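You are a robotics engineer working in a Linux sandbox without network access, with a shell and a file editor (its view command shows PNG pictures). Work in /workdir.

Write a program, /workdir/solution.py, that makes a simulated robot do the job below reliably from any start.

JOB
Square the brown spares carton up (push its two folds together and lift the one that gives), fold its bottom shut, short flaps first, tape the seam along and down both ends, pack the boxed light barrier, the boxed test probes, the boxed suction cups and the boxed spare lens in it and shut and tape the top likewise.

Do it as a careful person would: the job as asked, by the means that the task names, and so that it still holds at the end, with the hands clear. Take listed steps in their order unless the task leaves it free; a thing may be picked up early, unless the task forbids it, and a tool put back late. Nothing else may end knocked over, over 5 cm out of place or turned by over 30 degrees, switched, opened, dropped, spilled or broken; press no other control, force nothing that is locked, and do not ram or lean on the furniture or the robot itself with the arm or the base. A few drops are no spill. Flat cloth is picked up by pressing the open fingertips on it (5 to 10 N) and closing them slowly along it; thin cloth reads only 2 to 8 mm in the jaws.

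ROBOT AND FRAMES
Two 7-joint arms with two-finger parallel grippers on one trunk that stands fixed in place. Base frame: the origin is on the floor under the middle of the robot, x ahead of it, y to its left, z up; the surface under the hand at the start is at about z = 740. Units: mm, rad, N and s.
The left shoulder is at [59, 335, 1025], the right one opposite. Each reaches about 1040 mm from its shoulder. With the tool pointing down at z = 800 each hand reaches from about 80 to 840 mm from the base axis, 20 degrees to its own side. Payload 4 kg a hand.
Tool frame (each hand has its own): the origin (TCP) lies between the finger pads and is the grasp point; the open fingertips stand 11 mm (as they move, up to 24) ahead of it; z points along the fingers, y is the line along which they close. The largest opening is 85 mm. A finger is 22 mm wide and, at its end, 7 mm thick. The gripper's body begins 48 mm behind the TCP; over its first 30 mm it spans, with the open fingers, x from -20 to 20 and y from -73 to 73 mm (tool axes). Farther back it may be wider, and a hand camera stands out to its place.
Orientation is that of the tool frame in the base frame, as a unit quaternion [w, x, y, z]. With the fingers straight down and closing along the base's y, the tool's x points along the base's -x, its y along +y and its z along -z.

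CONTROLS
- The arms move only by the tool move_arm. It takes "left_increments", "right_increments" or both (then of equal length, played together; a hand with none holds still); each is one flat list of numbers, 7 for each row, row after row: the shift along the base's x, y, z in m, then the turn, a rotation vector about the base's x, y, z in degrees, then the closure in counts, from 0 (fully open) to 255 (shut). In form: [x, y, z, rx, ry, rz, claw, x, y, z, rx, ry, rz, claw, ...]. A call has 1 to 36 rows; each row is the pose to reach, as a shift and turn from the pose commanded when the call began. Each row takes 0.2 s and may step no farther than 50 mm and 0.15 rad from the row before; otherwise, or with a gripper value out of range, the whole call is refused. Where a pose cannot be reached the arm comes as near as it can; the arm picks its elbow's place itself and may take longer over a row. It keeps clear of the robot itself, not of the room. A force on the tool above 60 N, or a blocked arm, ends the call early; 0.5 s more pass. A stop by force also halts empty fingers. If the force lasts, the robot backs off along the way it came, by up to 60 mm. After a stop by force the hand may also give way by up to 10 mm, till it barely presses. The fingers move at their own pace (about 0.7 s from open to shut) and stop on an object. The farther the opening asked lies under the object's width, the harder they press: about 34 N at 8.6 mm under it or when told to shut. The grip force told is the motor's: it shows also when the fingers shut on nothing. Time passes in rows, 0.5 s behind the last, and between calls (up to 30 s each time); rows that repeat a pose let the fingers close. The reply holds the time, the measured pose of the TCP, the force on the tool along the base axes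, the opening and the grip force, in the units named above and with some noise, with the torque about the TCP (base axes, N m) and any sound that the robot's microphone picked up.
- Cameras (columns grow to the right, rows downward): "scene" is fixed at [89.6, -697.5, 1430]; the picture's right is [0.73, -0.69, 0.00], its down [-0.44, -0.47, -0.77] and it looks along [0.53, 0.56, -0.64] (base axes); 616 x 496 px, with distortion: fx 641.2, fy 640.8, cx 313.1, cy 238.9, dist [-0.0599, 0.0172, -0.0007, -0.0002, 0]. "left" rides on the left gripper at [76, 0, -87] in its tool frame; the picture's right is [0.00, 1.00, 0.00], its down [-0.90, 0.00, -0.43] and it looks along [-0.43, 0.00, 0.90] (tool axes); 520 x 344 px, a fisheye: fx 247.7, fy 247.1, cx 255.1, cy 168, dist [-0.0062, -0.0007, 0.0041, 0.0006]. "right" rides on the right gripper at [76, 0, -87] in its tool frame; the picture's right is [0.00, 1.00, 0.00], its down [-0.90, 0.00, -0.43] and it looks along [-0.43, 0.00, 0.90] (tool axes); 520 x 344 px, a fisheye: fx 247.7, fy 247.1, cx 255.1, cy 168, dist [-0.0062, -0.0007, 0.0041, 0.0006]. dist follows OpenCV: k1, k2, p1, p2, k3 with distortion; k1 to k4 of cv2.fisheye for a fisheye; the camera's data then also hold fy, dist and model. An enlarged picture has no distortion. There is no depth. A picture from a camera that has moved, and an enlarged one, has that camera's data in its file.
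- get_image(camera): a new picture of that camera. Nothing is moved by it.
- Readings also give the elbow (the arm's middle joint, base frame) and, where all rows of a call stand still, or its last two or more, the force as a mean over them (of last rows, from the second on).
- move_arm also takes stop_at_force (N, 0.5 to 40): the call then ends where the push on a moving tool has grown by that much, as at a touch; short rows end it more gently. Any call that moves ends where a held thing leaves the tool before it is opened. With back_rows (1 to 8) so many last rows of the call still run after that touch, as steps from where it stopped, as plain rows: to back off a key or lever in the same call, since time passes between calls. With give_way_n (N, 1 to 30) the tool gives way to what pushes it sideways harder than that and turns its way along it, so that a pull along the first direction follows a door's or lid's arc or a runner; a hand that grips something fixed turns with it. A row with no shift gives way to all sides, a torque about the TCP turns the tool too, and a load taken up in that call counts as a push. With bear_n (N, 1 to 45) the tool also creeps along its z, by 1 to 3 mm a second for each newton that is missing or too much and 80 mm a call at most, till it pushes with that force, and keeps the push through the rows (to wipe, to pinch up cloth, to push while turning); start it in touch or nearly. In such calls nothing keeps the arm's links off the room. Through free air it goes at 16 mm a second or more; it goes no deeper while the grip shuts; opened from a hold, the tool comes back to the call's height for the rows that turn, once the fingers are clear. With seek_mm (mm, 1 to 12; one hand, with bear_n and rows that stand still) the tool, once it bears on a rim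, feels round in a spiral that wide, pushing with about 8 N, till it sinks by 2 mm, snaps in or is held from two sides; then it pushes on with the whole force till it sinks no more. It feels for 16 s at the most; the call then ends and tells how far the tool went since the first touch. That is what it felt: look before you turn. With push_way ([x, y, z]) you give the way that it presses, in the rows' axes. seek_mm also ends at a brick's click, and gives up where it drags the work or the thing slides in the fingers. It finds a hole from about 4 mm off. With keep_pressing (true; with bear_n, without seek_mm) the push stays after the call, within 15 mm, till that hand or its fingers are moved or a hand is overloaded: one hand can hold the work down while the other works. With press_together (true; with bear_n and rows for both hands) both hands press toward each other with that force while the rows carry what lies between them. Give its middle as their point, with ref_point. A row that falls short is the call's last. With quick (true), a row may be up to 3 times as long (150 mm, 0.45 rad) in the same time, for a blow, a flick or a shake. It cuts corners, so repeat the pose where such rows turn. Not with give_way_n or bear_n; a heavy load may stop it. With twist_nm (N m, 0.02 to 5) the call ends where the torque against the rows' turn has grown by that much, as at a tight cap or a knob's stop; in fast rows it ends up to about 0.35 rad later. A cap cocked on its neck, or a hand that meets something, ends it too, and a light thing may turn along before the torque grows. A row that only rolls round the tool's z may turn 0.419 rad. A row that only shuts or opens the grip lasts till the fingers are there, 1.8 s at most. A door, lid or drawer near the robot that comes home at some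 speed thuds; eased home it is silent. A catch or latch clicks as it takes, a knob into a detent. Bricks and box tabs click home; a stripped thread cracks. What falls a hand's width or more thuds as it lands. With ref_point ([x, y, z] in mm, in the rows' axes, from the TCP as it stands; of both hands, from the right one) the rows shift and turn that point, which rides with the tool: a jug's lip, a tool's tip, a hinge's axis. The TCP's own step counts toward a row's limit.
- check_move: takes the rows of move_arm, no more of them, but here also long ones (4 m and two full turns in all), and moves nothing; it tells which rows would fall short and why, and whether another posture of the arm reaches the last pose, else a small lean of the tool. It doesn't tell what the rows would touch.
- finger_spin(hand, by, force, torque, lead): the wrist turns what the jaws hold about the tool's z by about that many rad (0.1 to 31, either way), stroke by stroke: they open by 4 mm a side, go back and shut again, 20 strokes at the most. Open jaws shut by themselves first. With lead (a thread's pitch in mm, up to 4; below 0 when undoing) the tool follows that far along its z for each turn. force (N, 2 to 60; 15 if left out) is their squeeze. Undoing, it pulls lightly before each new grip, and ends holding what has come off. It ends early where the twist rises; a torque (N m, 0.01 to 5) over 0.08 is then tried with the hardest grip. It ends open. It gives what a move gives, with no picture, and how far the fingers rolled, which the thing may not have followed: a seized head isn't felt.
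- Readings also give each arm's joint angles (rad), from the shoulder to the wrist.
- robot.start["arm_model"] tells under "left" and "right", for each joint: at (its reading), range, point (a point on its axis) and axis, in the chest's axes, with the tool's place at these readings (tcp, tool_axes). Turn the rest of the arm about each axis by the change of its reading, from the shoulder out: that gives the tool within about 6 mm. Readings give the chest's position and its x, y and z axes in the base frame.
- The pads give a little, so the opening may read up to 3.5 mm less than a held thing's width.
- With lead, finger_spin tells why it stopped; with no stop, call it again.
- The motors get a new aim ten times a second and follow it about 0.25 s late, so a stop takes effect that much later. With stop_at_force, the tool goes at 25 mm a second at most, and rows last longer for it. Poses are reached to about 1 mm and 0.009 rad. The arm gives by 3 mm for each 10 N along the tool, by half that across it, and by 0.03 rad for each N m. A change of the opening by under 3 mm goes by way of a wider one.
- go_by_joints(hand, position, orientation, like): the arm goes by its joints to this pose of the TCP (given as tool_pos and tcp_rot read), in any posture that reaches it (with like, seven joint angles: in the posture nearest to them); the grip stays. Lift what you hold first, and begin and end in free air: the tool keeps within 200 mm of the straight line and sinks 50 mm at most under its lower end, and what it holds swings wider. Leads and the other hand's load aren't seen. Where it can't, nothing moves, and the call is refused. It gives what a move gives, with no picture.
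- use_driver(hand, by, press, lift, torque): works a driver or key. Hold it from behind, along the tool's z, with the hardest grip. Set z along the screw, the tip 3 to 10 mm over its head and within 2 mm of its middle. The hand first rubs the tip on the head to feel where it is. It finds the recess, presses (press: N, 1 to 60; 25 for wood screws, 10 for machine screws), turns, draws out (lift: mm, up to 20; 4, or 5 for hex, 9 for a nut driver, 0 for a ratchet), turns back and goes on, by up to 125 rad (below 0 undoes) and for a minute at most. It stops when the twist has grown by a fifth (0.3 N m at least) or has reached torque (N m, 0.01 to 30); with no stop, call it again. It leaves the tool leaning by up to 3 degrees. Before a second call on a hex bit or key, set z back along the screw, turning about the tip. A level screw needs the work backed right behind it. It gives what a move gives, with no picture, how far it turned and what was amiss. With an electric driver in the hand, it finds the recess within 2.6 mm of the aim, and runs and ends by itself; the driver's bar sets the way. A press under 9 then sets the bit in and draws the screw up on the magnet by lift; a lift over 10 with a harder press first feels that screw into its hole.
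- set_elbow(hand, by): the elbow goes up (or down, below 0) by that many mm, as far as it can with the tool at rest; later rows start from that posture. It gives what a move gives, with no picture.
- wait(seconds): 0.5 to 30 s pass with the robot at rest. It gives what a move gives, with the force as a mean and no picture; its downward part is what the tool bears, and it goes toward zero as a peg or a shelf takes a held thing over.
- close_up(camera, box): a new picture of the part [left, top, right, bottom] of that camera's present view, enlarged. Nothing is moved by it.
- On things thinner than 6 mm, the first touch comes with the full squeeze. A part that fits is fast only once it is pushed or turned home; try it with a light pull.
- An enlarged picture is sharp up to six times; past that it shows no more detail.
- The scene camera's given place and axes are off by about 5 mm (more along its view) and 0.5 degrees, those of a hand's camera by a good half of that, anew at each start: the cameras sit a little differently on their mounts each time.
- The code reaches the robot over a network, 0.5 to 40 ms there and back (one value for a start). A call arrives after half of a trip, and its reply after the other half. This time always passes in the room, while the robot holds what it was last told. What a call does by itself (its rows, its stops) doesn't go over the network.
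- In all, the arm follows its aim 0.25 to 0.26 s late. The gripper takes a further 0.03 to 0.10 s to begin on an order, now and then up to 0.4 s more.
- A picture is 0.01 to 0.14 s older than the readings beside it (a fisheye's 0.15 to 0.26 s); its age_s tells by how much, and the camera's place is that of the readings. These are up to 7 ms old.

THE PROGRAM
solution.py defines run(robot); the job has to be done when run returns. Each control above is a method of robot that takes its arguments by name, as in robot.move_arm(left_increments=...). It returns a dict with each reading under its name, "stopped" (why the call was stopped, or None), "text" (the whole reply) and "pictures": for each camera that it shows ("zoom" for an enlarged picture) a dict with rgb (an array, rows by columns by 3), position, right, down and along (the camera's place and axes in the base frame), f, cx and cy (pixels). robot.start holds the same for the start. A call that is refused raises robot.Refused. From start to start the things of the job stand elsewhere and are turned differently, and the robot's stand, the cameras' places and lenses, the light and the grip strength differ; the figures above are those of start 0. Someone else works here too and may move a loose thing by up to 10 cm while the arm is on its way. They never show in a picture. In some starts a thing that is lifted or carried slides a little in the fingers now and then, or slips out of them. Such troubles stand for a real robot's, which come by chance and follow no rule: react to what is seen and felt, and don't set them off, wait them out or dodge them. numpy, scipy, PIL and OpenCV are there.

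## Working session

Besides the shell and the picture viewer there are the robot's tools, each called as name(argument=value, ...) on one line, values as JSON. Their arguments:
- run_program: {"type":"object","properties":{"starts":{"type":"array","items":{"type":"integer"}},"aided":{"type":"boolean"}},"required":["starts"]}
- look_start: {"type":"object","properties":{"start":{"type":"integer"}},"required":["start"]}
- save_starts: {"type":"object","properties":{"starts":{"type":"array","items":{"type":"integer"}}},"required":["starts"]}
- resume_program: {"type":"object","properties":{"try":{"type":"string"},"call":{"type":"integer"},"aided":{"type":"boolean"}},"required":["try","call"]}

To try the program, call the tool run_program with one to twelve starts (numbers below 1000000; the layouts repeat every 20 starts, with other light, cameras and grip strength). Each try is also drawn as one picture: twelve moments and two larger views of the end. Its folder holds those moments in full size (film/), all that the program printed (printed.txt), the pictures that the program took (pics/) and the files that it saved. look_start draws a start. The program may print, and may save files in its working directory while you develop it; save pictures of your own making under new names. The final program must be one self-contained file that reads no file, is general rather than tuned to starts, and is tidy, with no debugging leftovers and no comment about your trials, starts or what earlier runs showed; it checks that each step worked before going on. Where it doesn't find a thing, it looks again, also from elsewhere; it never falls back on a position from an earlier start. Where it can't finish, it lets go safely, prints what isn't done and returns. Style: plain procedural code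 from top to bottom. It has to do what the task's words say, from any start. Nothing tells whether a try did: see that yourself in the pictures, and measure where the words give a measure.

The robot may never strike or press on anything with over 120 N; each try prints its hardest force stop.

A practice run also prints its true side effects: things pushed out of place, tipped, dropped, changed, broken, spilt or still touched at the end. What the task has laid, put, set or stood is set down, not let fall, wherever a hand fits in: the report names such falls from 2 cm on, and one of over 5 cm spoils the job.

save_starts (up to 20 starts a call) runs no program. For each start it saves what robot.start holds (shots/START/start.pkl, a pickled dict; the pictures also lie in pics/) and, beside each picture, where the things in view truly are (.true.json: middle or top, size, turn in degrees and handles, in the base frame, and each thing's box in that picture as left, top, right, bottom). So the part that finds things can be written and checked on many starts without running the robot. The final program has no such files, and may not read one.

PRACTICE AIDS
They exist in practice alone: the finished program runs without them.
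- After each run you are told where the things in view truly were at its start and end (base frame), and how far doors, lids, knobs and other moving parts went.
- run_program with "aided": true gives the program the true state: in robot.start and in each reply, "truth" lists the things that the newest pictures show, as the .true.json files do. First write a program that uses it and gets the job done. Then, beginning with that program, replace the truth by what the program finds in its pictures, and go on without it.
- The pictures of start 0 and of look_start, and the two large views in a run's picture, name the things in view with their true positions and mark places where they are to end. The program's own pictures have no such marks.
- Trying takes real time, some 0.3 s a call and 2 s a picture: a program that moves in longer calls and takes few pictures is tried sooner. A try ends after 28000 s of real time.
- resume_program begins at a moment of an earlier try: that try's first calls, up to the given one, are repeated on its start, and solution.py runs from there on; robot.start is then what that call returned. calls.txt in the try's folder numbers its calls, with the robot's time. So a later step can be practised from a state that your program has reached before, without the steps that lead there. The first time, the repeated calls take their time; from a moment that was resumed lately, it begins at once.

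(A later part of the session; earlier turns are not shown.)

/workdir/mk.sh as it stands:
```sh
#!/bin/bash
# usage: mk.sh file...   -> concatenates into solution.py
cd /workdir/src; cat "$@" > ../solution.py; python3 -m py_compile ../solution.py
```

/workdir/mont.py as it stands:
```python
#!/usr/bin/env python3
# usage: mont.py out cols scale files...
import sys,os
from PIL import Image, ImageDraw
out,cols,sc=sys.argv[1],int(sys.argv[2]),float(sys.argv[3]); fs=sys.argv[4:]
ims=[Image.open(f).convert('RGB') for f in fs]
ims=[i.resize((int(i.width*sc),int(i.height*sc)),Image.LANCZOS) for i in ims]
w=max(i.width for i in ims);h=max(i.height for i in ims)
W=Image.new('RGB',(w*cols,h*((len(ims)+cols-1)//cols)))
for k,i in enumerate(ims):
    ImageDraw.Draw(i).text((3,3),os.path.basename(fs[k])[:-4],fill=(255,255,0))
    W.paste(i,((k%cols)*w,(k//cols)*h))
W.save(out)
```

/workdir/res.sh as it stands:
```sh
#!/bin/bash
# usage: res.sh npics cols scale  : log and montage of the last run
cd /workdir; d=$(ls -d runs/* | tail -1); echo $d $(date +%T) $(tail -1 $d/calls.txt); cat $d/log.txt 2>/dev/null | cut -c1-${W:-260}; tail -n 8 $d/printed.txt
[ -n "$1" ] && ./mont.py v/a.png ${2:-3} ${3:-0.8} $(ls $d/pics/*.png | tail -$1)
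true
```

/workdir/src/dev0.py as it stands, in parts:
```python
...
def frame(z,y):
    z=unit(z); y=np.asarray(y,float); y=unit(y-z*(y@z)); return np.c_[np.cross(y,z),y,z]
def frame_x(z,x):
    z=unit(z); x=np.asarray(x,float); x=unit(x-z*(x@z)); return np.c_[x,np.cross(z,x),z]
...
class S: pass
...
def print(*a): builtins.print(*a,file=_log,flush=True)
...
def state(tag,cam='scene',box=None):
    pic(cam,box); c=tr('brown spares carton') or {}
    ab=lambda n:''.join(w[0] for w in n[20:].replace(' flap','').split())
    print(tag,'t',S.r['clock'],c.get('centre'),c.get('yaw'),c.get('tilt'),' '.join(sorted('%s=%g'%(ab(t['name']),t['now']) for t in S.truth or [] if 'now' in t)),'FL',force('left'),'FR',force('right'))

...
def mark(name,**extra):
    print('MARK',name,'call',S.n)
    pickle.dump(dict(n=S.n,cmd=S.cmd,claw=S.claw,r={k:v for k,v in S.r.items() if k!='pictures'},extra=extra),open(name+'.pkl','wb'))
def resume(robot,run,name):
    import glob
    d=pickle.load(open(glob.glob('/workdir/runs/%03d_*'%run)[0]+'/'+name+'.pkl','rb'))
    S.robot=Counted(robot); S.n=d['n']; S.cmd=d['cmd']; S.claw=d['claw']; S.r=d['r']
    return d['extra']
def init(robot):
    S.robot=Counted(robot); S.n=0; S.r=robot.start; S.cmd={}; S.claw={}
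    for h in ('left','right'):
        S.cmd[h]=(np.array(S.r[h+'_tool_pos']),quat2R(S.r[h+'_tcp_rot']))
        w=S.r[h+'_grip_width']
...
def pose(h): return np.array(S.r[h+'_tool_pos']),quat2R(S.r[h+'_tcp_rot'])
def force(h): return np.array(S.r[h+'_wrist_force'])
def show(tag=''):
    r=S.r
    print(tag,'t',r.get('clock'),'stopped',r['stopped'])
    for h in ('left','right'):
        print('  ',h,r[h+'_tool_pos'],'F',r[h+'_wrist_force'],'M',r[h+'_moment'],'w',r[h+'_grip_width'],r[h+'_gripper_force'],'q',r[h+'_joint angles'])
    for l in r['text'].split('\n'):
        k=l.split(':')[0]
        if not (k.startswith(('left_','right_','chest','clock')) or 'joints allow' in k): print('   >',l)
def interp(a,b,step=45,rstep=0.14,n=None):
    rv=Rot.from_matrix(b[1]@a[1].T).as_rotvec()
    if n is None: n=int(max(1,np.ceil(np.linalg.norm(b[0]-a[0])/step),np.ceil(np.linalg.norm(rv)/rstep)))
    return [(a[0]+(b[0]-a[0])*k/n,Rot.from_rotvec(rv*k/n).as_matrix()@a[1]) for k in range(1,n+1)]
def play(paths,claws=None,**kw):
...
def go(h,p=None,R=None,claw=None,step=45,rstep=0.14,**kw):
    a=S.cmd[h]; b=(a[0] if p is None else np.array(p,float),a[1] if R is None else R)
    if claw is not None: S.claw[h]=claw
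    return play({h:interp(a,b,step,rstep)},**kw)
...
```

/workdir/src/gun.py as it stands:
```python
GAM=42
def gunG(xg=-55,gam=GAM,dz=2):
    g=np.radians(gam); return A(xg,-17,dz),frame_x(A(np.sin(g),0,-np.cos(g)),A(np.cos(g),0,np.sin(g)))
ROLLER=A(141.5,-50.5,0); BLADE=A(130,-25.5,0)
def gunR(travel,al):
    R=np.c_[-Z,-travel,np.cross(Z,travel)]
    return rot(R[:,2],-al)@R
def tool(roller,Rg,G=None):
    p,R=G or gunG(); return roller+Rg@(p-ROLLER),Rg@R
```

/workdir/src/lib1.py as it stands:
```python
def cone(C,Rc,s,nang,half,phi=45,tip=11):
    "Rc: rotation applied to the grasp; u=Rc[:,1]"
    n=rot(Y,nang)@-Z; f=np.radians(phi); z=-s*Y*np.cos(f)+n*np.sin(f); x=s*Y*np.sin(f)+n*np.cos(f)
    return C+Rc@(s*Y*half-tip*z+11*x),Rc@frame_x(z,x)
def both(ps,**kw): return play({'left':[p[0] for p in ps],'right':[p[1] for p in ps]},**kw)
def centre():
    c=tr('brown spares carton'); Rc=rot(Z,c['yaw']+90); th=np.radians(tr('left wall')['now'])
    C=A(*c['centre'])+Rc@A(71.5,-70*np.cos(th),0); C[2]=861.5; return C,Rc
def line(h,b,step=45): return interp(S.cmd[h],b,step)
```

View /workdir/v/a.png

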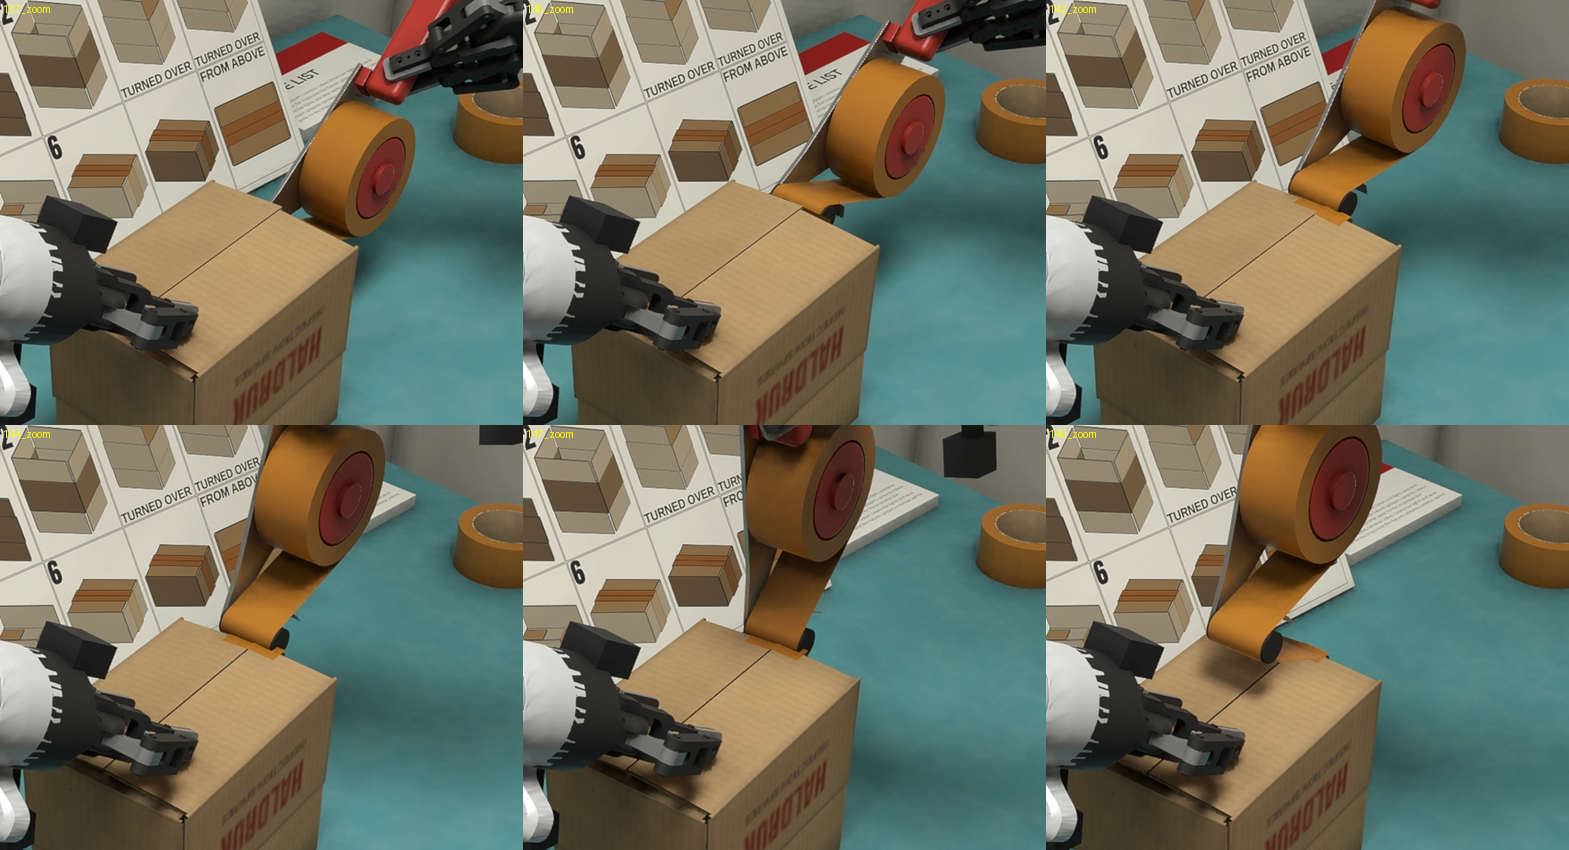

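```bash
cd /workdir
cat >> src/lib1.py <<'E'
def heard(): return [l for l in S.r['text'].split('\n') if 'heard' in l]
def gs(tag,box=None):
    print('  ',heard(),'M',S.r['right_moment'],'w',S.r['right_grip_width'],'q',S.r['right_joint angles']); state(tag,box=box)
E
cat > src/i2.py <<'E'
def run(robot):
    e=resume(robot,28,'gun'); S.loose=True; BOX=[220,60,480,270]
    go('left',S.cmd['left'][0]-Z*9,step=3); state('start',box=BOX); C,Rc=centre(); w,u=Rc[:,0],Rc[:,1]
    T=lambda a,z,al:tool(C+u*a+Z*z,gunR(u,al))
    go('right',*T(-135,3,45)); go('right',*T(-110,3,45),step=5)
    go('right',*T(-110,52,35),step=5); gs('up',BOX)
    play({'right':[T(-103-np.interp(t,[0,.5,1.57],[7,12,13])*np.cos(t),53.5+np.interp(t,[0,.5,1.57],[7,12,13])*np.sin(t),35-t*28) for t in np.linspace(0,1.57,10)]}); gs('edge',BOX)
    go('right',*T(-85,63,-10),step=4); gs('top',BOX)
    go('right',*T(0,63,-10),step=8); gs('mid',BOX); mark('mid',C=C,Rc=Rc)
    p,R=S.cmd['left']; go('left',p+Z*25+u*10,step=8); state('let go',box=BOX)
    RL=frame(-Z-u*.6-w*.4,u); RL=frame_x(RL[:,2],w); pl=C+w*58+u*30+Z*53.5-24*RL[:,2]
    S.claw['left']=255; go('left',pl+Z*40+u*50+w*20,RL); go('left',pl+Z*10); go('left',pl-Z*3,step=4); show(); state('far',box=BOX); mark('far',C=C,Rc=Rc)
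    go('right',*T(95,63,-10),step=8); gs('end',BOX)
    play({'right':[T(103+np.interp(t,[0,1,1.57],[11,11,7])*np.sin(t),53.5+np.interp(t,[0,1,1.57],[11,11,7])*np.cos(t),-10-t*28) for t in np.linspace(0,1.57,10)]}); gs('edge',BOX); mark('edge',C=C,Rc=Rc)
    go('right',*T(110,3,-55),step=5); gs('down',BOX); mark('down',C=C,Rc=Rc)
E
./mk.sh dev0.py kin.py cam.py gun.py lib1.py i2.py
```

```text
(no output)
```

resume_program(try="runs/028_start4", call=104, aided=true)

```text
start 4: the program ran to its end; ended at 186 s after 25 calls; force stops 0; side effects: sp carton front bottom is still touched; sp gun is still touched; picture: runs/030_start4/film.png
truly, at the start (base frame, mm): brown spares carton middle [453.0, -171.0, 742.0], turned -79.0 degrees; boxed light barrier middle [315.0, 10.0, 756.0], turned -53.0 degrees; brown spares carton inside top [409.0, -180.0, 813.0], turned -79.0 degrees; boxed test probes middle [457.0, 158.0, 753.0], turned 103.0 degrees; boxed suction cups middle [507.0, 37.0, 757.0], turned -11.0 degrees; boxed spare lens middle [637.0, 83.0, 760.0], turned -53.0 degrees; brown spares carton back wall middle [479.0, -309.0, 751.0], turned to 178.0 degrees (shut 90.0, open 0.0); brown spares carton back top flap middle [564.0, -292.0, 751.0], turned to 0.0 degrees (shut 90.0, open 0.0); brown spares carton back bottom flap middle [394.0, -325.0, 751.0], turned to 0.0 degrees (shut 90.0, open 0.0); brown spares carton left wall middle [447.0, -142.0, 748.0], turned to 2.0 degrees (shut 90.0, open 0.0); brown spares carton front top flap middle [537.0, -155.0, 742.0], turned to 0.0 degrees (shut 90.0, open 0.0); brown spares carton left top flap middle [528.0, -126.0, 748.0], turned to 0.0 degrees (shut 90.0, open 0.0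); brown spares carton front bottom flap middle [368.0, -188.0, 742.0], turned to 0.0 degrees (shut 90.0, open 0.0); brown spares carton left bottom flap middle [366.0, -157.0, 748.0], turned to 0.0 degrees (shut 90.0, open 0.0); leaflet middle [764.0, -337.0, 873.0], turned -87.0 degrees; cream tape roll middle [330.0, 260.0, 764.0], turned -90.0 degrees
truly, at the end (base frame, mm): brown spares carton middle [408.0, -76.0, 861.0], turned -171.0 degrees; boxed light barrier middle [315.0, 10.0, 756.0], turned -53.0 degrees; brown spares carton inside top [420.0, -147.0, 906.0], turned -171.0 degrees; boxed test probes middle [457.0, 158.0, 753.0], turned 103.0 degrees; boxed suction cups middle [507.0, 37.0, 757.0], turned -11.0 degrees; boxed spare lens middle [637.0, 83.0, 760.0], turned -53.0 degrees; brown spares carton left bottom flap middle [483.0, -136.0, 908.0], turned to 89.6 degrees (shut 90.0, open 0.0); brown spares carton front bottom flap middle [414.0, -111.0, 913.0], turned to 89.1 degrees (shut 90.0, open 0.0); red tape gun middle [404.0, 26.0, 987.0], turned -80.0 degrees; brown spares carton left wall middle [519.0, -131.0, 861.0], turned to 88.7 degrees (shut 90.0, open 0.0); brown spares carton back bottom flap middle [424.0, -190.0, 934.0], turned to 52.8 degrees (shut 90.0, open 0.0); brown spares carton back wall middle [428.0, -218.0, 861.0], turned to 91.3 degrees (shut 90.0, open 0.0); brown spares carton right bottom flap middle [353.0, -158.0, 908.0], turned to 89.6 degrees (shut 90.0, open 0.0); brown spares carton left top flap middle [519.0, -131.0, 779.0], turned to -0.0 degrees (shut 90.0, open 0.0); brown spares carton front top flap middle [408.0, -75.0, 775.0], turned to -1.1 degrees (shut 90.0, open 0.0); brown spares carton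 right wall middle [318.0, -163.0, 861.0], turned to 88.7 degrees (shut 90.0, open 0.0)
truly, parts that move: brown spares carton back wall turns from 90 (shut) to 0 (open) degrees: 178 at the start, 89.4 to 178 on the way, 91.3 at the end; brown spares carton back top flap turns from 90 (shut) to 0 (open) degrees: 0 at the start, 0 to 2.2 on the way, 2.2 at the end; brown spares carton back bottom flap turns from 90 (shut) to 0 (open) degrees: 0 at the start, 0 to 89.8 on the way, 52.8 at the end; brown spares carton left wall turns from 90 (shut) to 0 (open) degrees: 2 at the start, 2 to 90.6 on the way, 88.7 at the end; brown spares carton front top flap turns from 90 (shut) to 0 (open) degrees: 0 at the start, -3.2 to 0.3 on the way, -1.1 at the end; brown spares carton left top flap turns from 90 (shut) to 0 (open) degrees: 0 at the start, 0 to 0 on the way, -0 at the end; brown spares carton front bottom flap turns from 90 (shut) to 0 (open) degrees: 0 at the start, 0 to 90.3 on the way, 89.1 at the end; brown spares carton left bottom flap turns from 90 (shut) to 0 (open) degrees: 0 at the start, 0 to 90 on the way, 89.6 at the end
```

```bash
cd /workdir; ./res.sh 9 3 0.7
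```

```text
runs/030_start4 04:52:30 129 186.3 s close_up
start t 153.4 [354.0, -180.0, 861.0] -80.0 90 bb=89.5 bt=2.2 bw=92.8 fb=90.3 ft=-2.5 lb=90 lt=-0 lw=87.2 rb=90 FL [-1.3  1.5 16.3] FR [ 0.1 -0.6 -4. ]
   [] M [-0.11, 0.07, 0.02] w 22.0 q [-1.731, 1.206, -1.984, 2.056, 0.798, 0.768, 2.677]
up t 159.6 [354.0, -180.0, 861.0] -80.0 90 bb=89.7 bt=2.2 bw=92.8 fb=90.3 ft=-2.6 lb=90 lt=-0 lw=87.2 rb=90 FL [-1.6  1.9 16.1] FR [-0.7 -0.7 -3.9]
   [] M [0.15, 0.12, 0.06] w 22.0 q [-1.95, 0.447, -2.552, 2.155, 0.962, 0.775, 2.309]
edge t 162.1 [354.0, -180.0, 861.0] -80.0 90 bb=89.8 bt=2.2 bw=92.8 fb=90.3 ft=-2.6 lb=90 lt=-0 lw=87.2 rb=90 FL [-2.7  1.  15.7] FR [ 1.2 -0.3 -4.2]
   [] M [0.11, 0.1, -0.01] w 22.0 q [-1.946, 0.403, -2.609, 2.161, 0.981, 0.789, 2.238]
top t 163.9 [354.0, -180.0, 861.0] -80.0 90 bb=89.8 bt=2.2 bw=92.8 fb=90.3 ft=-2.6 lb=90 lt=-0 lw=87.2 rb=90 FL [-1.8  1.8 15.4] FR [-0.1  0.7 -3.9]
   [] M [0.12, 0.13, 0.0] w 22.0 q [-1.782, 0.251, -2.691, 2.098, 0.997, 0.897, 1.991]
mid t 166.6 [355.0, -180.0, 861.0] -80.0 90 bb=89.8 bt=2.2 bw=92.8 fb=90.3 ft=-2.6 lb=90 lt=-0 lw=87.2 rb=90 FL [-2.   1.6 15.6] FR [ 0.8  0.6 -3.4]
MARK mid call 116
let go t 168.0 [349.0, -167.0, 861.0] -85.0 90 bb=78.6 bw=92.8 fb=63.2 ft=-1.6 lb=88.9 lt=-0 lw=87.2 rb=89.4 rw=87.2 FL [-2.3  0.1  0.7] FR [ 1.   1.1 -2.3]
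 t 173.2 stopped None
   left [484.3, -118.1, 939.1] F [0.2, 2.8, 5.9] M [-0.09, -0.03, 0.03] w 0.0 20.2 q [0.449, 0.761, -0.124, 1.283, -0.611, 1.093, -0.328]
   right [423.3, -170.7, 1137.6] F [0.6, 1.0, -4.3] M [0.13, 0.08, -0.06] w 22.0 27.7 q [-1.782, 0.248, -2.691, 2.098, 0.998, 0.897, 1.993]
far t 173.2 [410.0, -68.0, 862.0] -173.0 90 bb=79 bw=89.5 fb=88.7 ft=-1.5 lb=89.6 lt=-0 lw=90.5 rb=89.6 rw=90.5 FL [0.2 2.8 5.9] FR [ 0.6  1.  -4.3]
MARK far call 122
   [] M [0.11, 0.18, 0.01] w 22.0 q [-1.545, 0.052, -2.632, 1.955, 0.951, 0.983, 1.855]
end t 176.2 [411.0, -68.0, 861.0] -174.0 90 bb=79.5 bw=89.6 fb=89.4 ft=-0.1 lb=89.6 lt=-0 lw=90.4 rb=89.6 rw=90.4 FL [1.7 2.2 4.8] FR [-0.7 -0.3 -2.9]
   [] M [0.33, 0.17, 0.01] w 22.0 q [1.112, 0.75, -0.606, 1.433, 1.318, 1.902, 1.899]
edge t 181.6 [410.0, -69.0, 861.0] -174.0 90 bb=79.6 bw=89.6 fb=89.6 ft=0.3 lb=89.6 lt=-0 lw=90.4 rb=89.7 rw=90.4 FL [0.4 0.2 5.6] FR [ 0.9  0.  -3.6]
MARK edge call 126
  (left the tool) 184.3
   [] M [0.29, 0.14, 0.01] w 22.0 q [1.435, 0.78, -0.031, 1.484, 1.07, 1.578, 1.888]
down t 186.3 [408.0, -76.0, 861.0] -171.0 90 bb=52.8 bw=91.3 fb=89.1 ft=-1.1 lb=89.6 lt=-0 lw=88.7 rb=89.6 rw=88.7 FL [0.5 0.2 2.6] FR [-0.4 -0.5 -3.7]
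MARK down call 129
```

View /workdir/v/a.png

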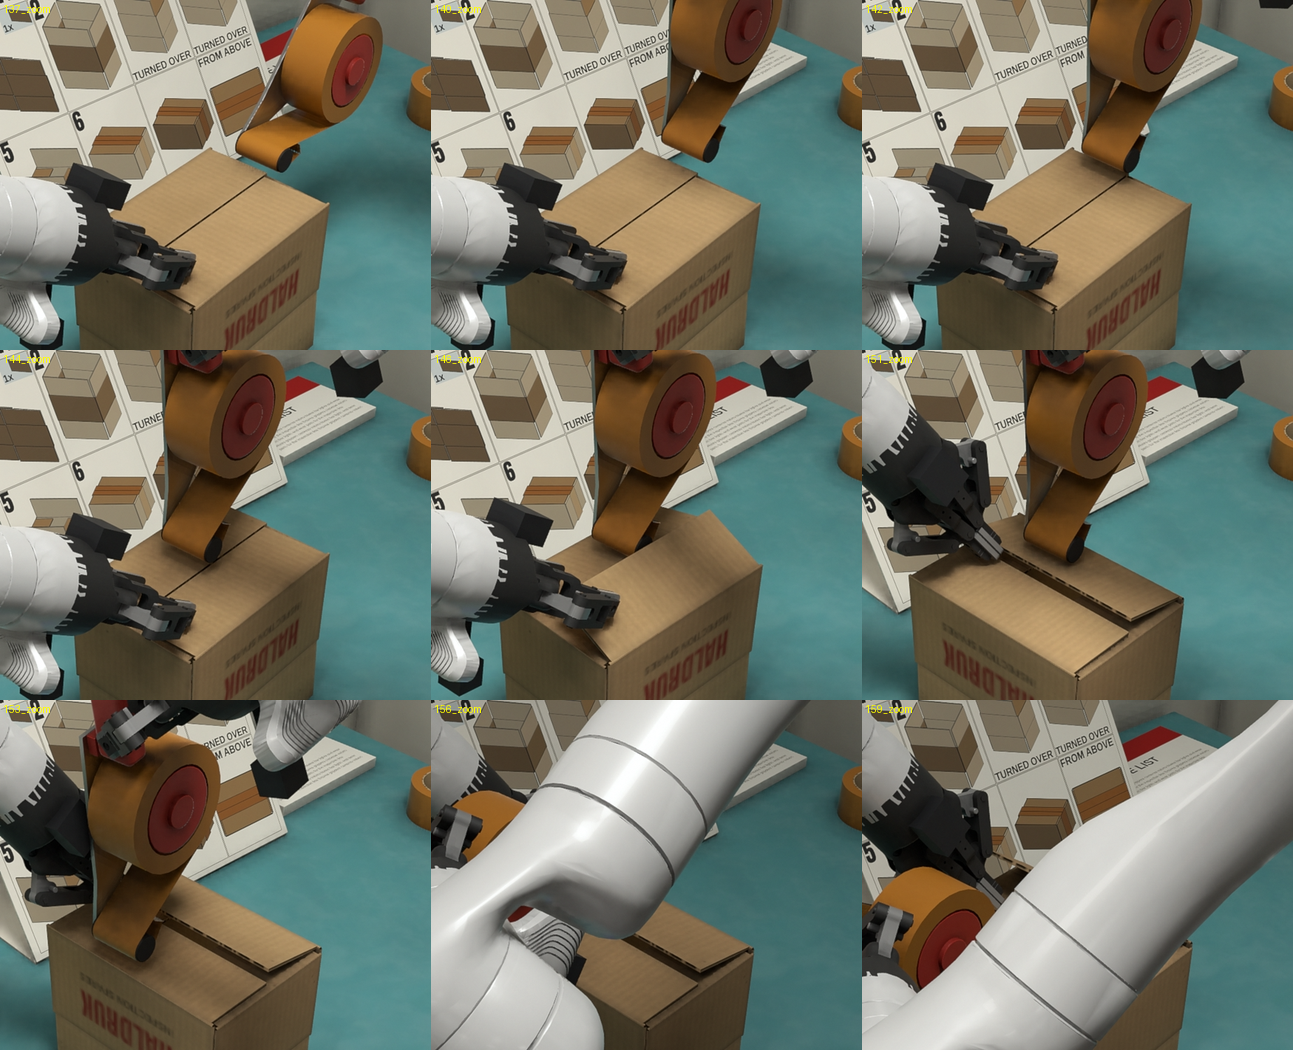

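```bash
cd /workdir; python3 - <<'E'
s=open('src/dev0.py').read()
s=s.replace("""S.r=d['r']
    return""","""S.r=d['r']
    old={h:pose(h) for h in S.cmd}; S.r=S.robot.wait(seconds=0.5)
    for h in S.cmd:
        dp=pose(h)[0]-old[h][0]
        if np.abs(dp).max()>2: print('resync',h,dp); S.cmd[h]=(S.cmd[h][0]+dp,pose(h)[1])
    return""")
open('src/dev0.py','w').write(s)
E
./mk.sh dev0.py kin.py cam.py gun.py lib1.py i2.py
```

```text
(no output)
```

resume_program(try="runs/028_start4", call=104, aided=true)

```text
start 4: the program ran to its end; ended at 181 s after 25 calls; force stops 0; side effects: sp carton back bottom is still touched; sp gun is still touched; picture: runs/031_start4/film.png
truly, at the start (base frame, mm): brown spares carton middle [453.0, -171.0, 742.0], turned -79.0 degrees; boxed light barrier middle [315.0, 10.0, 756.0], turned -53.0 degrees; brown spares carton inside top [409.0, -180.0, 813.0], turned -79.0 degrees; boxed test probes middle [457.0, 158.0, 753.0], turned 103.0 degrees; boxed suction cups middle [507.0, 37.0, 757.0], turned -11.0 degrees; boxed spare lens middle [637.0, 83.0, 760.0], turned -53.0 degrees; brown spares carton back wall middle [479.0, -309.0, 751.0], turned to 178.0 degrees (shut 90.0, open 0.0); brown spares carton back top flap middle [564.0, -292.0, 751.0], turned to 0.0 degrees (shut 90.0, open 0.0); brown spares carton back bottom flap middle [394.0, -325.0, 751.0], turned to 0.0 degrees (shut 90.0, open 0.0); brown spares carton left wall middle [447.0, -142.0, 748.0], turned to 2.0 degrees (shut 90.0, open 0.0); brown spares carton front top flap middle [537.0, -155.0, 742.0], turned to 0.0 degrees (shut 90.0, open 0.0); brown spares carton left top flap middle [528.0, -126.0, 748.0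], turned to 0.0 degrees (shut 90.0, open 0.0); brown spares carton front bottom flap middle [368.0, -188.0, 742.0], turned to 0.0 degrees (shut 90.0, open 0.0); brown spares carton left bottom flap middle [366.0, -157.0, 748.0], turned to 0.0 degrees (shut 90.0, open 0.0); leaflet middle [764.0, -337.0, 873.0], turned -87.0 degrees; cream tape roll middle [330.0, 260.0, 764.0], turned -90.0 degrees
truly, at the end (base frame, mm): brown spares carton middle [348.0, -182.0, 861.0], turned -80.0 degrees; boxed light barrier middle [315.0, 10.0, 756.0], turned -53.0 degrees; brown spares carton inside top [419.0, -169.0, 906.0], turned -80.0 degrees; boxed test probes middle [457.0, 158.0, 753.0], turned 103.0 degrees; boxed suction cups middle [507.0, 37.0, 757.0], turned -11.0 degrees; boxed spare lens middle [637.0, 83.0, 760.0], turned -53.0 degrees; brown spares carton back bottom flap middle [456.0, -169.0, 912.0], turned to 90.3 degrees (shut 90.0, open 0.0); brown spares carton left bottom flap middle [406.0, -108.0, 908.0], turned to 90.0 degrees (shut 90.0, open 0.0); brown spares carton back wall middle [491.0, -163.0, 861.0], turned to 92.8 degrees (shut 90.0, open 0.0); red tape gun middle [410.0, 14.0, 1039.0], turned -87.0 degrees; brown spares carton front bottom flap middle [377.0, -177.0, 933.0], turned to 53.1 degrees (shut 90.0, open 0.0); brown spares carton left wall middle [401.0, -72.0, 861.0], turned to 87.2 degrees (shut 90.0, open 0.0); brown spares carton back top flap middle [491.0, -163.0, 775.0], turned to 0.0 degrees (shut 90.0, open 0.0); brown spares carton right wall middle [438.0, -273.0, 861.0], turned to 87.2 degrees (shut 90.0, open 0.0); brown spares carton left top flap middle [401.0, -73.0, 779.0], turned to -0.0 degrees (shut 90.0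, open 0.0); brown spares carton front top flap middle [349.0, -182.0, 775.0], turned to 1.5 degrees (shut 90.0, open 0.0)
truly, parts that move: brown spares carton back wall turns from 90 (shut) to 0 (open) degrees: 178 at the start, 92.8 to 178 on the way, 92.8 at the end; brown spares carton back top flap turns from 90 (shut) to 0 (open) degrees: 0 at the start, -0.1 to 2.2 on the way, 0 at the end; brown spares carton back bottom flap turns from 90 (shut) to 0 (open) degrees: 0 at the start, 0 to 90.3 on the way, 90.3 at the end; brown spares carton left wall turns from 90 (shut) to 0 (open) degrees: 2 at the start, 2 to 87.2 on the way, 87.2 at the end; brown spares carton front top flap turns from 90 (shut) to 0 (open) degrees: 0 at the start, -2.6 to 1.5 on the way, 1.5 at the end; brown spares carton left top flap turns from 90 (shut) to 0 (open) degrees: 0 at the start, 0 to 0 on the way, -0 at the end; brown spares carton front bottom flap turns from 90 (shut) to 0 (open) degrees: 0 at the start, 0 to 90.3 on the way, 53.1 at the end; brown spares carton left bottom flap turns from 90 (shut) to 0 (open) degrees: 0 at the start, 0 to 90 on the way, 90 at the end
```

```bash
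cd /workdir; ./res.sh 9 3 0.7
```

```text
runs/031_start4 04:54:38 129 180.8 s close_up
resync left [ 2.9  0.8 -2.7]
resync right [-0.3 -0.5 14.7]
start t 154.4 [354.0, -180.0, 861.0] -80.0 90 bb=89.5 bt=2.2 bw=92.8 fb=90.3 ft=-2.5 lb=90 lt=-0 lw=87.2 rb=90 FL [-2.3  1.  16.2] FR [ 0.2 -0.6 -3.6]
   [] M [-0.65, 0.01, -0.06] w 22.0 q [-1.731, 1.208, -1.955, 2.082, 0.836, 0.745, 2.67]
up t 160.6 [354.0, -180.0, 861.0] -80.0 90 bb=89.8 bt=2.2 bw=92.8 fb=90.3 ft=-2.6 lb=90 lt=-0 lw=87.2 rb=90 FL [-0.9  0.7 15.4] FR [ 0.4 -3.3 -5. ]
   [] M [0.14, 0.13, 0.02] w 22.0 q [-1.934, 0.433, -2.531, 2.194, 1.005, 0.745, 2.255]
edge t 163.2 [354.0, -180.0, 861.0] -80.0 90 bb=89.9 bt=2.2 bw=92.8 fb=90.3 ft=-2.6 lb=90 lt=-0 lw=87.2 rb=90 FL [-2.   0.6 16.5] FR [-0.4 -0.3 -4.4]
   [] M [0.13, 0.08, 0.01] w 22.0 q [-1.948, 0.384, -2.597, 2.194, 1.012, 0.757, 2.194]
top t 164.9 [354.0, -180.0, 861.0] -80.0 90 bb=90.3 bt=2.2 bw=92.8 fb=90.3 ft=-2.6 lb=90 lt=-0 lw=87.2 rb=90 FL [-1.   1.1 16.2] FR [-0.9 -0.1 -1.9]
   [] M [-0.09, -0.05, 0.0] w 22.0 q [-1.829, 0.227, -2.719, 2.129, 1.012, 0.86, 1.962]
mid t 167.7 [354.0, -180.0, 861.0] -80.0 90 bb=90.3 bt=2.2 bw=92.8 fb=90.3 ft=-2.6 lb=90 lt=-0 lw=87.2 rb=90 FL [-1.6  1.6 15.8] FR [-0.4  0.   3. ]
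MARK mid call 117
let go t 169.0 [354.0, -180.0, 861.0] -80.0 90 bb=90.3 bt=1.6 bw=92.8 fb=90.2 ft=-2 lb=90 lt=-0 lw=87.2 rb=90 FL [-0.6  0.1 -0.3] FR [ 0.6 -0.4  4.1]
 t 174.2 stopped None
   left [480.4, -119.0, 938.3] F [0.6, -0.4, 1.1] M [-0.01, 0.02, -0.02] w 0.0 22.3 q [0.456, 0.756, -0.124, 1.293, -0.611, 1.086, -0.337]
   right [423.1, -169.7, 1124.6] F [0.3, -0.7, 3.6] M [0.04, 0.02, 0.02] w 22.0 27.6 q [-1.827, 0.229, -2.717, 2.128, 1.009, 0.857, 1.965]
far t 174.2 [353.0, -180.0, 861.0] -80.0 90 bb=90.3 bt=1.1 bw=92.8 fb=90 lb=90 lt=-0 lw=87.2 rb=90 rw=87.2 FL [ 0.6 -0.4  1.1] FR [ 0.3 -0.7  3.6]
MARK far call 123
   [] M [-1.16, -0.35, -0.53] w 22.7 q [-1.616, 0.009, -2.688, 1.969, 0.963, 0.993, 1.833]
end t 177.2 [352.0, -181.0, 861.0] -80.0 90 bb=90.3 bt=-0.1 bw=92.8 fb=88.3 lb=90 lt=-0 lw=87.2 rb=90 rw=87.2 FL [-4.3 12.1  1.1] FR [  4.7 -13.3   3.5]
   [] M [-0.54, -0.04, -0.02] w 23.4 q [-1.552, -0.716, -2.82, 1.435, 0.934, 1.461, 2.122]
edge t 179.8 [348.0, -182.0, 861.0] -80.0 90 bb=90.3 bt=0 bw=92.8 fb=53.1 lb=90 lt=-0 lw=87.2 rb=90 rw=87.2 FL [-0.7  0.7 -0.3] FR [0.2 0.4 4. ]
MARK edge call 127
   ! right hand out of reach, approached as far as the arm can: row 2 (row 2: the arm would meet the other arm; short by 6.0 mm and 0.0 rad)
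   [] M [-1.14, -0.2, -0.01] w 23.4 q [-1.55, -0.733, -2.817, 1.429, 0.937, 1.466, 2.128]
down t 180.7 [348.0, -182.0, 861.0] -80.0 90 bb=90.3 bt=0 bw=92.8 fb=53.1 lb=90 lt=-0 lw=87.2 rb=90 rw=87.2 FL [-0.7  0.  -0.1] FR [-0.7  0.7  6.4]
MARK down call 129
```

View /workdir/v/a.png

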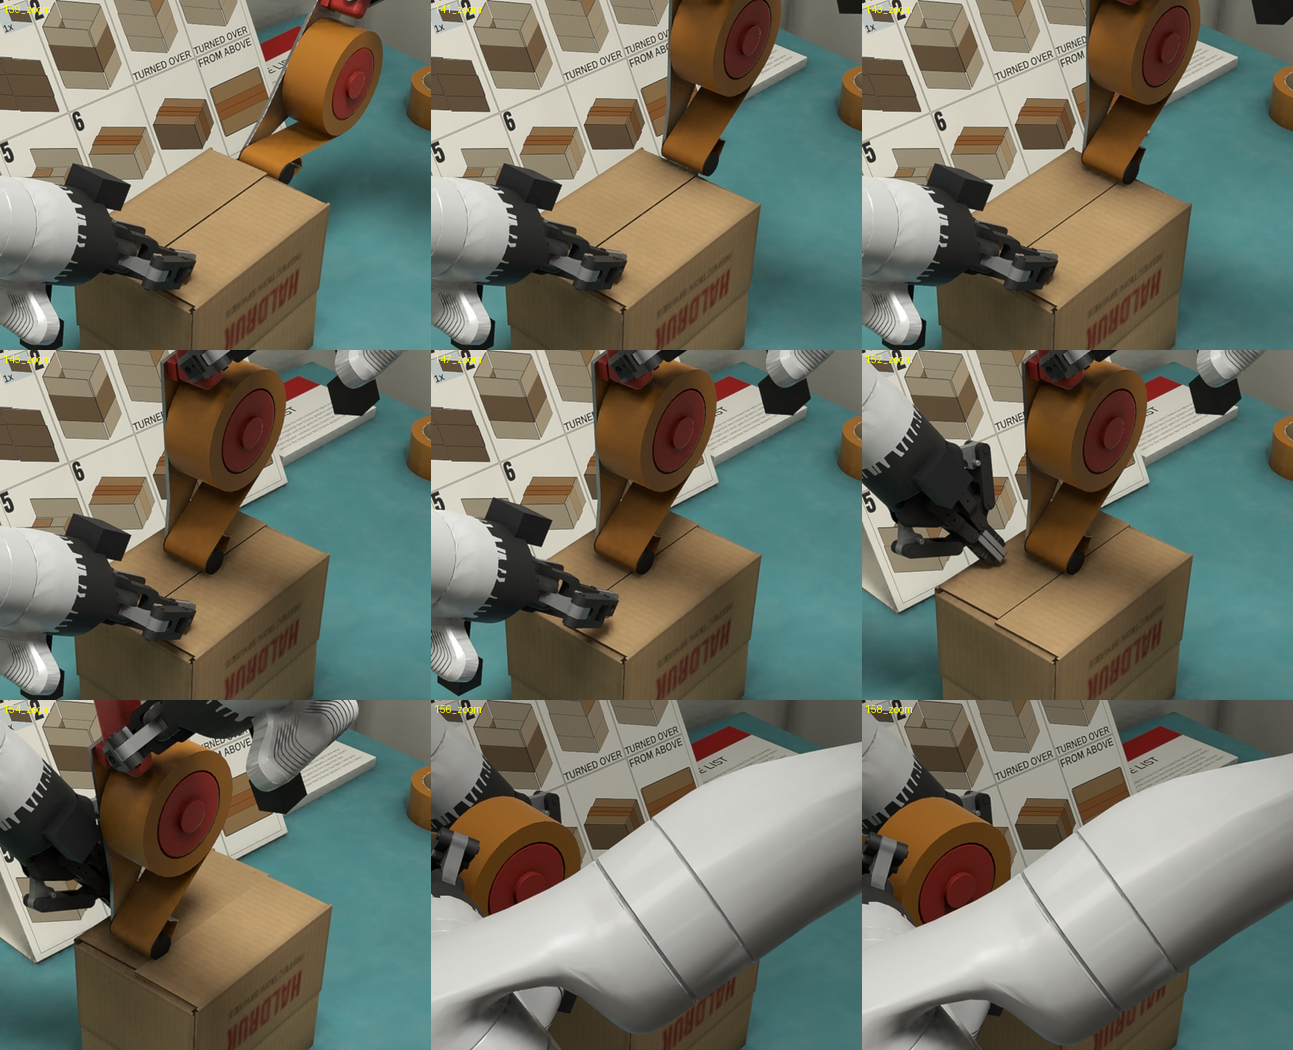

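```bash
cd /workdir; cat > src/i3.py <<'E'
def run(robot):
    e=resume(robot,28,'gun'); S.loose=True; BOX=[220,60,480,270]
    go('left',S.cmd['left'][0]-Z*9,step=3); state('start',box=BOX); C,Rc=centre(); w,u=Rc[:,0],Rc[:,1]
    T=lambda a,z,al:tool(C+u*a+Z*z,gunR(u,al))
    go('right',*T(-140,90,30)); 
    for al,dz in ((20,5),(0,4),(0,9),(-20,5),(-20,11),(-40,8),(-40,14)):
        go('right',*T(-85,80,al)); go('right',*T(-85,65.5-dz,al),step=5); h=heard(); S.r=S.robot.wait(seconds=1.5); f=force('right')
        go('right',*T(-55,65.5-dz,al),step=5); h+=heard(); print(al,dz,f,force('right'),h,S.r['right_grip_width'])
        if h: break
        go('right',*T(-55,80,al))
    gs('end',BOX)
E
./mk.sh dev0.py kin.py cam.py gun.py lib1.py i3.py
```

```text
(no output)
```

resume_program(try="runs/028_start4", call=104, aided=true)

```text
start 4: the program ran to its end; ended at 202 s after 34 calls; force stops 0; side effects: sp carton back bottom is still touched; sp carton front bottom is still touched; sp gun is still touched; picture: runs/032_start4/film.png
truly, at the start (base frame, mm): brown spares carton middle [453.0, -171.0, 742.0], turned -79.0 degrees; boxed light barrier middle [315.0, 10.0, 756.0], turned -53.0 degrees; brown spares carton inside top [409.0, -180.0, 813.0], turned -79.0 degrees; boxed test probes middle [457.0, 158.0, 753.0], turned 103.0 degrees; boxed suction cups middle [507.0, 37.0, 757.0], turned -11.0 degrees; boxed spare lens middle [637.0, 83.0, 760.0], turned -53.0 degrees; brown spares carton back wall middle [479.0, -309.0, 751.0], turned to 178.0 degrees (shut 90.0, open 0.0); brown spares carton back top flap middle [564.0, -292.0, 751.0], turned to 0.0 degrees (shut 90.0, open 0.0); brown spares carton back bottom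 flap middle [394.0, -325.0, 751.0], turned to 0.0 degrees (shut 90.0, open 0.0); brown spares carton left wall middle [447.0, -142.0, 748.0], turned to 2.0 degrees (shut 90.0, open 0.0); brown spares carton front top flap middle [537.0, -155.0, 742.0], turned to 0.0 degrees (shut 90.0, open 0.0); brown spares carton left top flap middle [528.0, -126.0, 748.0], turned to 0.0 degrees (shut 90.0, open 0.0); brown spares carton front bottom flap middle [368.0, -188.0, 742.0], turned to 0.0 degrees (shut 90.0, open 0.0); brown spares carton left bottom flap middle [366.0, -157.0, 748.0], turned to 0.0 degrees (shut 90.0, open 0.0); leaflet middle [764.0, -337.0, 873.0], turned -87.0 degrees; cream tape roll middle [330.0, 260.0, 764.0], turned -90.0 degrees
truly, at the end (base frame, mm): brown spares carton middle [356.0, -180.0, 861.0], turned -80.0 degrees; boxed light barrier middle [315.0, 10.0, 756.0], turned -53.0 degrees; brown spares carton inside top [426.0, -167.0, 906.0], turned -80.0 degrees; boxed test probes middle [457.0, 158.0, 753.0], turned 103.0 degrees; boxed suction cups middle [507.0, 37.0, 757.0], turned -11.0 degrees; boxed spare lens middle [637.0, 83.0, 760.0], turned -53.0 degrees; brown spares carton left bottom flap middle [414.0, -106.0, 908.0], turned to 90.0 degrees (shut 90.0, open 0.0); brown spares carton left wall middle [409.0, -70.0, 861.0], turned to 87.2 degrees (shut 90.0, open 0.0); red tape gun middle [441.0, -173.0, 1064.0], turned -80.0 degrees; brown spares carton front bottom flap middle [391.0, -174.0, 912.0], turned to 90.3 degrees (shut 90.0, open 0.0); brown spares carton back bottom flap middle [463.0, -168.0, 912.0], turned to 90.3 degrees (shut 90.0, open 0.0); brown spares carton back wall middle [498.0, -161.0, 861.0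], turned to 92.8 degrees (shut 90.0, open 0.0); brown spares carton right bottom flap middle [440.0, -236.0, 908.0], turned to 90.0 degrees (shut 90.0, open 0.0); brown spares carton left top flap middle [409.0, -70.0, 779.0], turned to -0.0 degrees (shut 90.0, open 0.0); brown spares carton front top flap middle [354.0, -180.0, 775.0], turned to -3.4 degrees (shut 90.0, open 0.0); brown spares carton back top flap middle [496.0, -162.0, 775.0], turned to 3.1 degrees (shut 90.0, open 0.0)
truly, parts that move: brown spares carton back wall turns from 90 (shut) to 0 (open) degrees: 178 at the start, 92.8 to 178 on the way, 92.8 at the end; brown spares carton back top flap turns from 90 (shut) to 0 (open) degrees: 0 at the start, 0 to 3.1 on the way, 3.1 at the end; brown spares carton back bottom flap turns from 90 (shut) to 0 (open) degrees: 0 at the start, 0 to 90.4 on the way, 90.3 at the end; brown spares carton left wall turns from 90 (shut) to 0 (open) degrees: 2 at the start, 2 to 87.2 on the way, 87.2 at the end; brown spares carton front top flap turns from 90 (shut) to 0 (open) degrees: 0 at the start, -3.4 to 0 on the way, -3.4 at the end; brown spares carton left top flap turns from 90 (shut) to 0 (open) degrees: 0 at the start, 0 to 0 on the way, -0 at the end; brown spares carton front bottom flap turns from 90 (shut) to 0 (open) degrees: 0 at the start, 0 to 90.3 on the way, 90.3 at the end; brown spares carton left bottom flap turns from 90 (shut) to 0 (open) degrees: 0 at the start, 0 to 90 on the way, 90 at the end
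```

```bash
cd /workdir; ./res.sh 1 1 1
```

```text
runs/032_start4 04:57:09 138 202.0 s close_up
resync left [ 2.9  0.8 -2.7]
resync right [-0.3 -0.5 14.7]
start t 154.4 [354.0, -180.0, 861.0] -80.0 90 bb=89.5 bt=2.2 bw=92.8 fb=90.3 ft=-2.5 lb=90 lt=-0 lw=87.2 rb=90 FL [-2.3  1.  16.2] FR [ 0.2 -0.6 -3.6]
20 5 [ 0.8 -0.6  1.8] [-1.  -0.6  2. ] [] 22.0
0 4 [-0.6 -0.9  2.3] [ 0.1 -1.   5.4] [] 22.0
0 9 [ 1.  -1.5  8.6] [ 0.2 -0.9  8.7] [] 22.0
-20 5 [-0.9  0.7  5.4] [ 0.8 -0.5  5.1] [] 22.0
-20 11 [-1.7  0.7 14.9] [-0.2 -1.9 12.3] [] 22.0
-40 8 [0.6 1.5 4.5] [ 0.1 -0.6  1.3] ['heard: rip', 'heard: rip'] 22.0
   ['heard: rip'] M [-0.5, -0.15, -0.01] w 22.0 q [-1.484, -0.197, -2.553, 2.049, 1.098, 1.115, 1.937]
end t 202.0 [356.0, -180.0, 861.0] -80.0 90 bb=90.3 bt=3.1 bw=92.8 fb=90.3 ft=-3.4 lb=90 lt=-0 lw=87.2 rb=90 FL [-1.5  0.4 15.4] FR [ 0.1 -0.6  1.3]
```

```bash
cd /workdir
cat > src/i4.py <<'E'
def run(robot):
    e=resume(robot,28,'gun'); S.loose=True; BOX=[220,60,480,270]
    go('left',S.cmd['left'][0]-Z*9,step=3); state('start',box=BOX); C,Rc=centre(); w,u=Rc[:,0],Rc[:,1]
    T=lambda a,z,al:tool(C+u*a+Z*z,gunR(u,al))
    go('right',*T(-135,3,45)); go('right',*T(-106,3,45),step=5); print(heard(),force('right'))
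    go('right',*T(-109,50,45),step=5); gs('up',BOX)
    play({'right':[T(-103-np.interp(t,[0,.5,1.57],[7,12,13])*np.cos(t),53.5+np.interp(t,[0,.5,1.57],[7,12,13])*np.sin(t),45-t*45) for t in np.linspace(0,1.57,14)]}); gs('edge',BOX)
    go('right',*T(-95,61,-35),step=4); go('right',*T(-65,61,-35),step=5); gs('-35',BOX)
    go('right',*T(-65,61,-5)); go('right',*T(-35,61,-5),step=5); gs('-5',BOX)
    go('right',*T(-35,61,22)); go('right',*T(-10,61,22),step=5); gs('22',BOX)
    go('right',*T(30,90,0),step=5); gs('air',BOX)
    for al in (30,50,70,90):
        go('right',*T(30,90+max(0,al-40)*1.0,al),rstep=0.07); gs(str(al),BOX)
        if any('rip' not in h for h in heard()): break
    go('right',S.cmd['right'][0]+Z*40,step=6); gs('off',BOX)
E
./mk.sh dev0.py kin.py cam.py gun.py lib1.py i4.py
```

```text
(no output)
```

resume_program(try="runs/028_start4", call=104, aided=true)

```text
start 4: the program ran to its end; ended at 190 s after 30 calls; force stops 0; side effects: sp carton back bottom is still touched; sp carton front bottom is still touched; sp gun is still touched; picture: runs/033_start4/film.png
truly, at the start (base frame, mm): brown spares carton middle [453.0, -171.0, 742.0], turned -79.0 degrees; boxed light barrier middle [315.0, 10.0, 756.0], turned -53.0 degrees; brown spares carton inside top [409.0, -180.0, 813.0], turned -79.0 degrees; boxed test probes middle [457.0, 158.0, 753.0], turned 103.0 degrees; boxed suction cups middle [507.0, 37.0, 757.0], turned -11.0 degrees; boxed spare lens middle [637.0, 83.0, 760.0], turned -53.0 degrees; brown spares carton back wall middle [479.0, -309.0, 751.0], turned to 178.0 degrees (shut 90.0, open 0.0); brown spares carton back top flap middle [564.0, -292.0, 751.0], turned to 0.0 degrees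 (shut 90.0, open 0.0); brown spares carton back bottom flap middle [394.0, -325.0, 751.0], turned to 0.0 degrees (shut 90.0, open 0.0); brown spares carton left wall middle [447.0, -142.0, 748.0], turned to 2.0 degrees (shut 90.0, open 0.0); brown spares carton front top flap middle [537.0, -155.0, 742.0], turned to 0.0 degrees (shut 90.0, open 0.0); brown spares carton left top flap middle [528.0, -126.0, 748.0], turned to 0.0 degrees (shut 90.0, open 0.0); brown spares carton front bottom flap middle [368.0, -188.0, 742.0], turned to 0.0 degrees (shut 90.0, open 0.0); brown spares carton left bottom flap middle [366.0, -157.0, 748.0], turned to 0.0 degrees (shut 90.0, open 0.0); leaflet middle [764.0, -337.0, 873.0], turned -87.0 degrees; cream tape roll middle [330.0, 260.0, 764.0], turned -90.0 degrees
truly, at the end (base frame, mm): brown spares carton middle [359.0, -159.0, 861.0], turned -76.0 degrees; boxed light barrier middle [315.0, 10.0, 756.0], turned -53.0 degrees; brown spares carton inside top [428.0, -142.0, 906.0], turned -76.0 degrees; boxed test probes middle [457.0, 158.0, 753.0], turned 103.0 degrees; boxed suction cups middle [507.0, 37.0, 757.0], turned -11.0 degrees; boxed spare lens middle [637.0, 83.0, 760.0], turned -53.0 degrees; brown spares carton left bottom flap middle [412.0, -81.0, 907.0], turned to 90.7 degrees (shut 90.0, open 0.0); brown spares carton front bottom flap middle [393.0, -151.0, 912.0], turned to 90.3 degrees (shut 90.0, open 0.0); brown spares carton left wall middle [405.0, -46.0, 861.0], turned to 87.7 degrees (shut 90.0, open 0.0); red tape gun middle [462.0, -280.0, 990.0], turned 98.0 degrees; brown spares carton back bottom flap middle [465.0, -139.0, 911.0], turned to 90.4 degrees (shut 90.0, open 0.0); brown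 spares carton back wall middle [499.0, -130.0, 861.0], turned to 92.3 degrees (shut 90.0, open 0.0); brown spares carton right bottom flap middle [446.0, -209.0, 907.0], turned to 91.4 degrees (shut 90.0, open 0.0); brown spares carton left top flap middle [405.0, -46.0, 779.0], turned to -0.0 degrees (shut 90.0, open 0.0); brown spares carton right wall middle [454.0, -244.0, 861.0], turned to 87.7 degrees (shut 90.0, open 0.0); brown spares carton front top flap middle [355.0, -160.0, 775.0], turned to -6.3 degrees (shut 90.0, open 0.0)
truly, parts that move: brown spares carton back wall turns from 90 (shut) to 0 (open) degrees: 178 at the start, 92.3 to 178 on the way, 92.3 at the end; brown spares carton back top flap turns from 90 (shut) to 0 (open) degrees: 0 at the start, 0 to 2.6 on the way, 2.5 at the end; brown spares carton back bottom flap turns from 90 (shut) to 0 (open) degrees: 0 at the start, 0 to 90.5 on the way, 90.4 at the end; brown spares carton left wall turns from 90 (shut) to 0 (open) degrees: 2 at the start, 2 to 87.7 on the way, 87.7 at the end; brown spares carton front top flap turns from 90 (shut) to 0 (open) degrees: 0 at the start, -10.7 to 0 on the way, -6.3 at the end; brown spares carton left top flap turns from 90 (shut) to 0 (open) degrees: 0 at the start, 0 to 0 on the way, -0 at the end; brown spares carton front bottom flap turns from 90 (shut) to 0 (open) degrees: 0 at the start, 0 to 90.3 on the way, 90.3 at the end; brown spares carton left bottom flap turns from 90 (shut) to 0 (open) degrees: 0 at the start, 0 to 91 on the way, 90.7 at the end
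```

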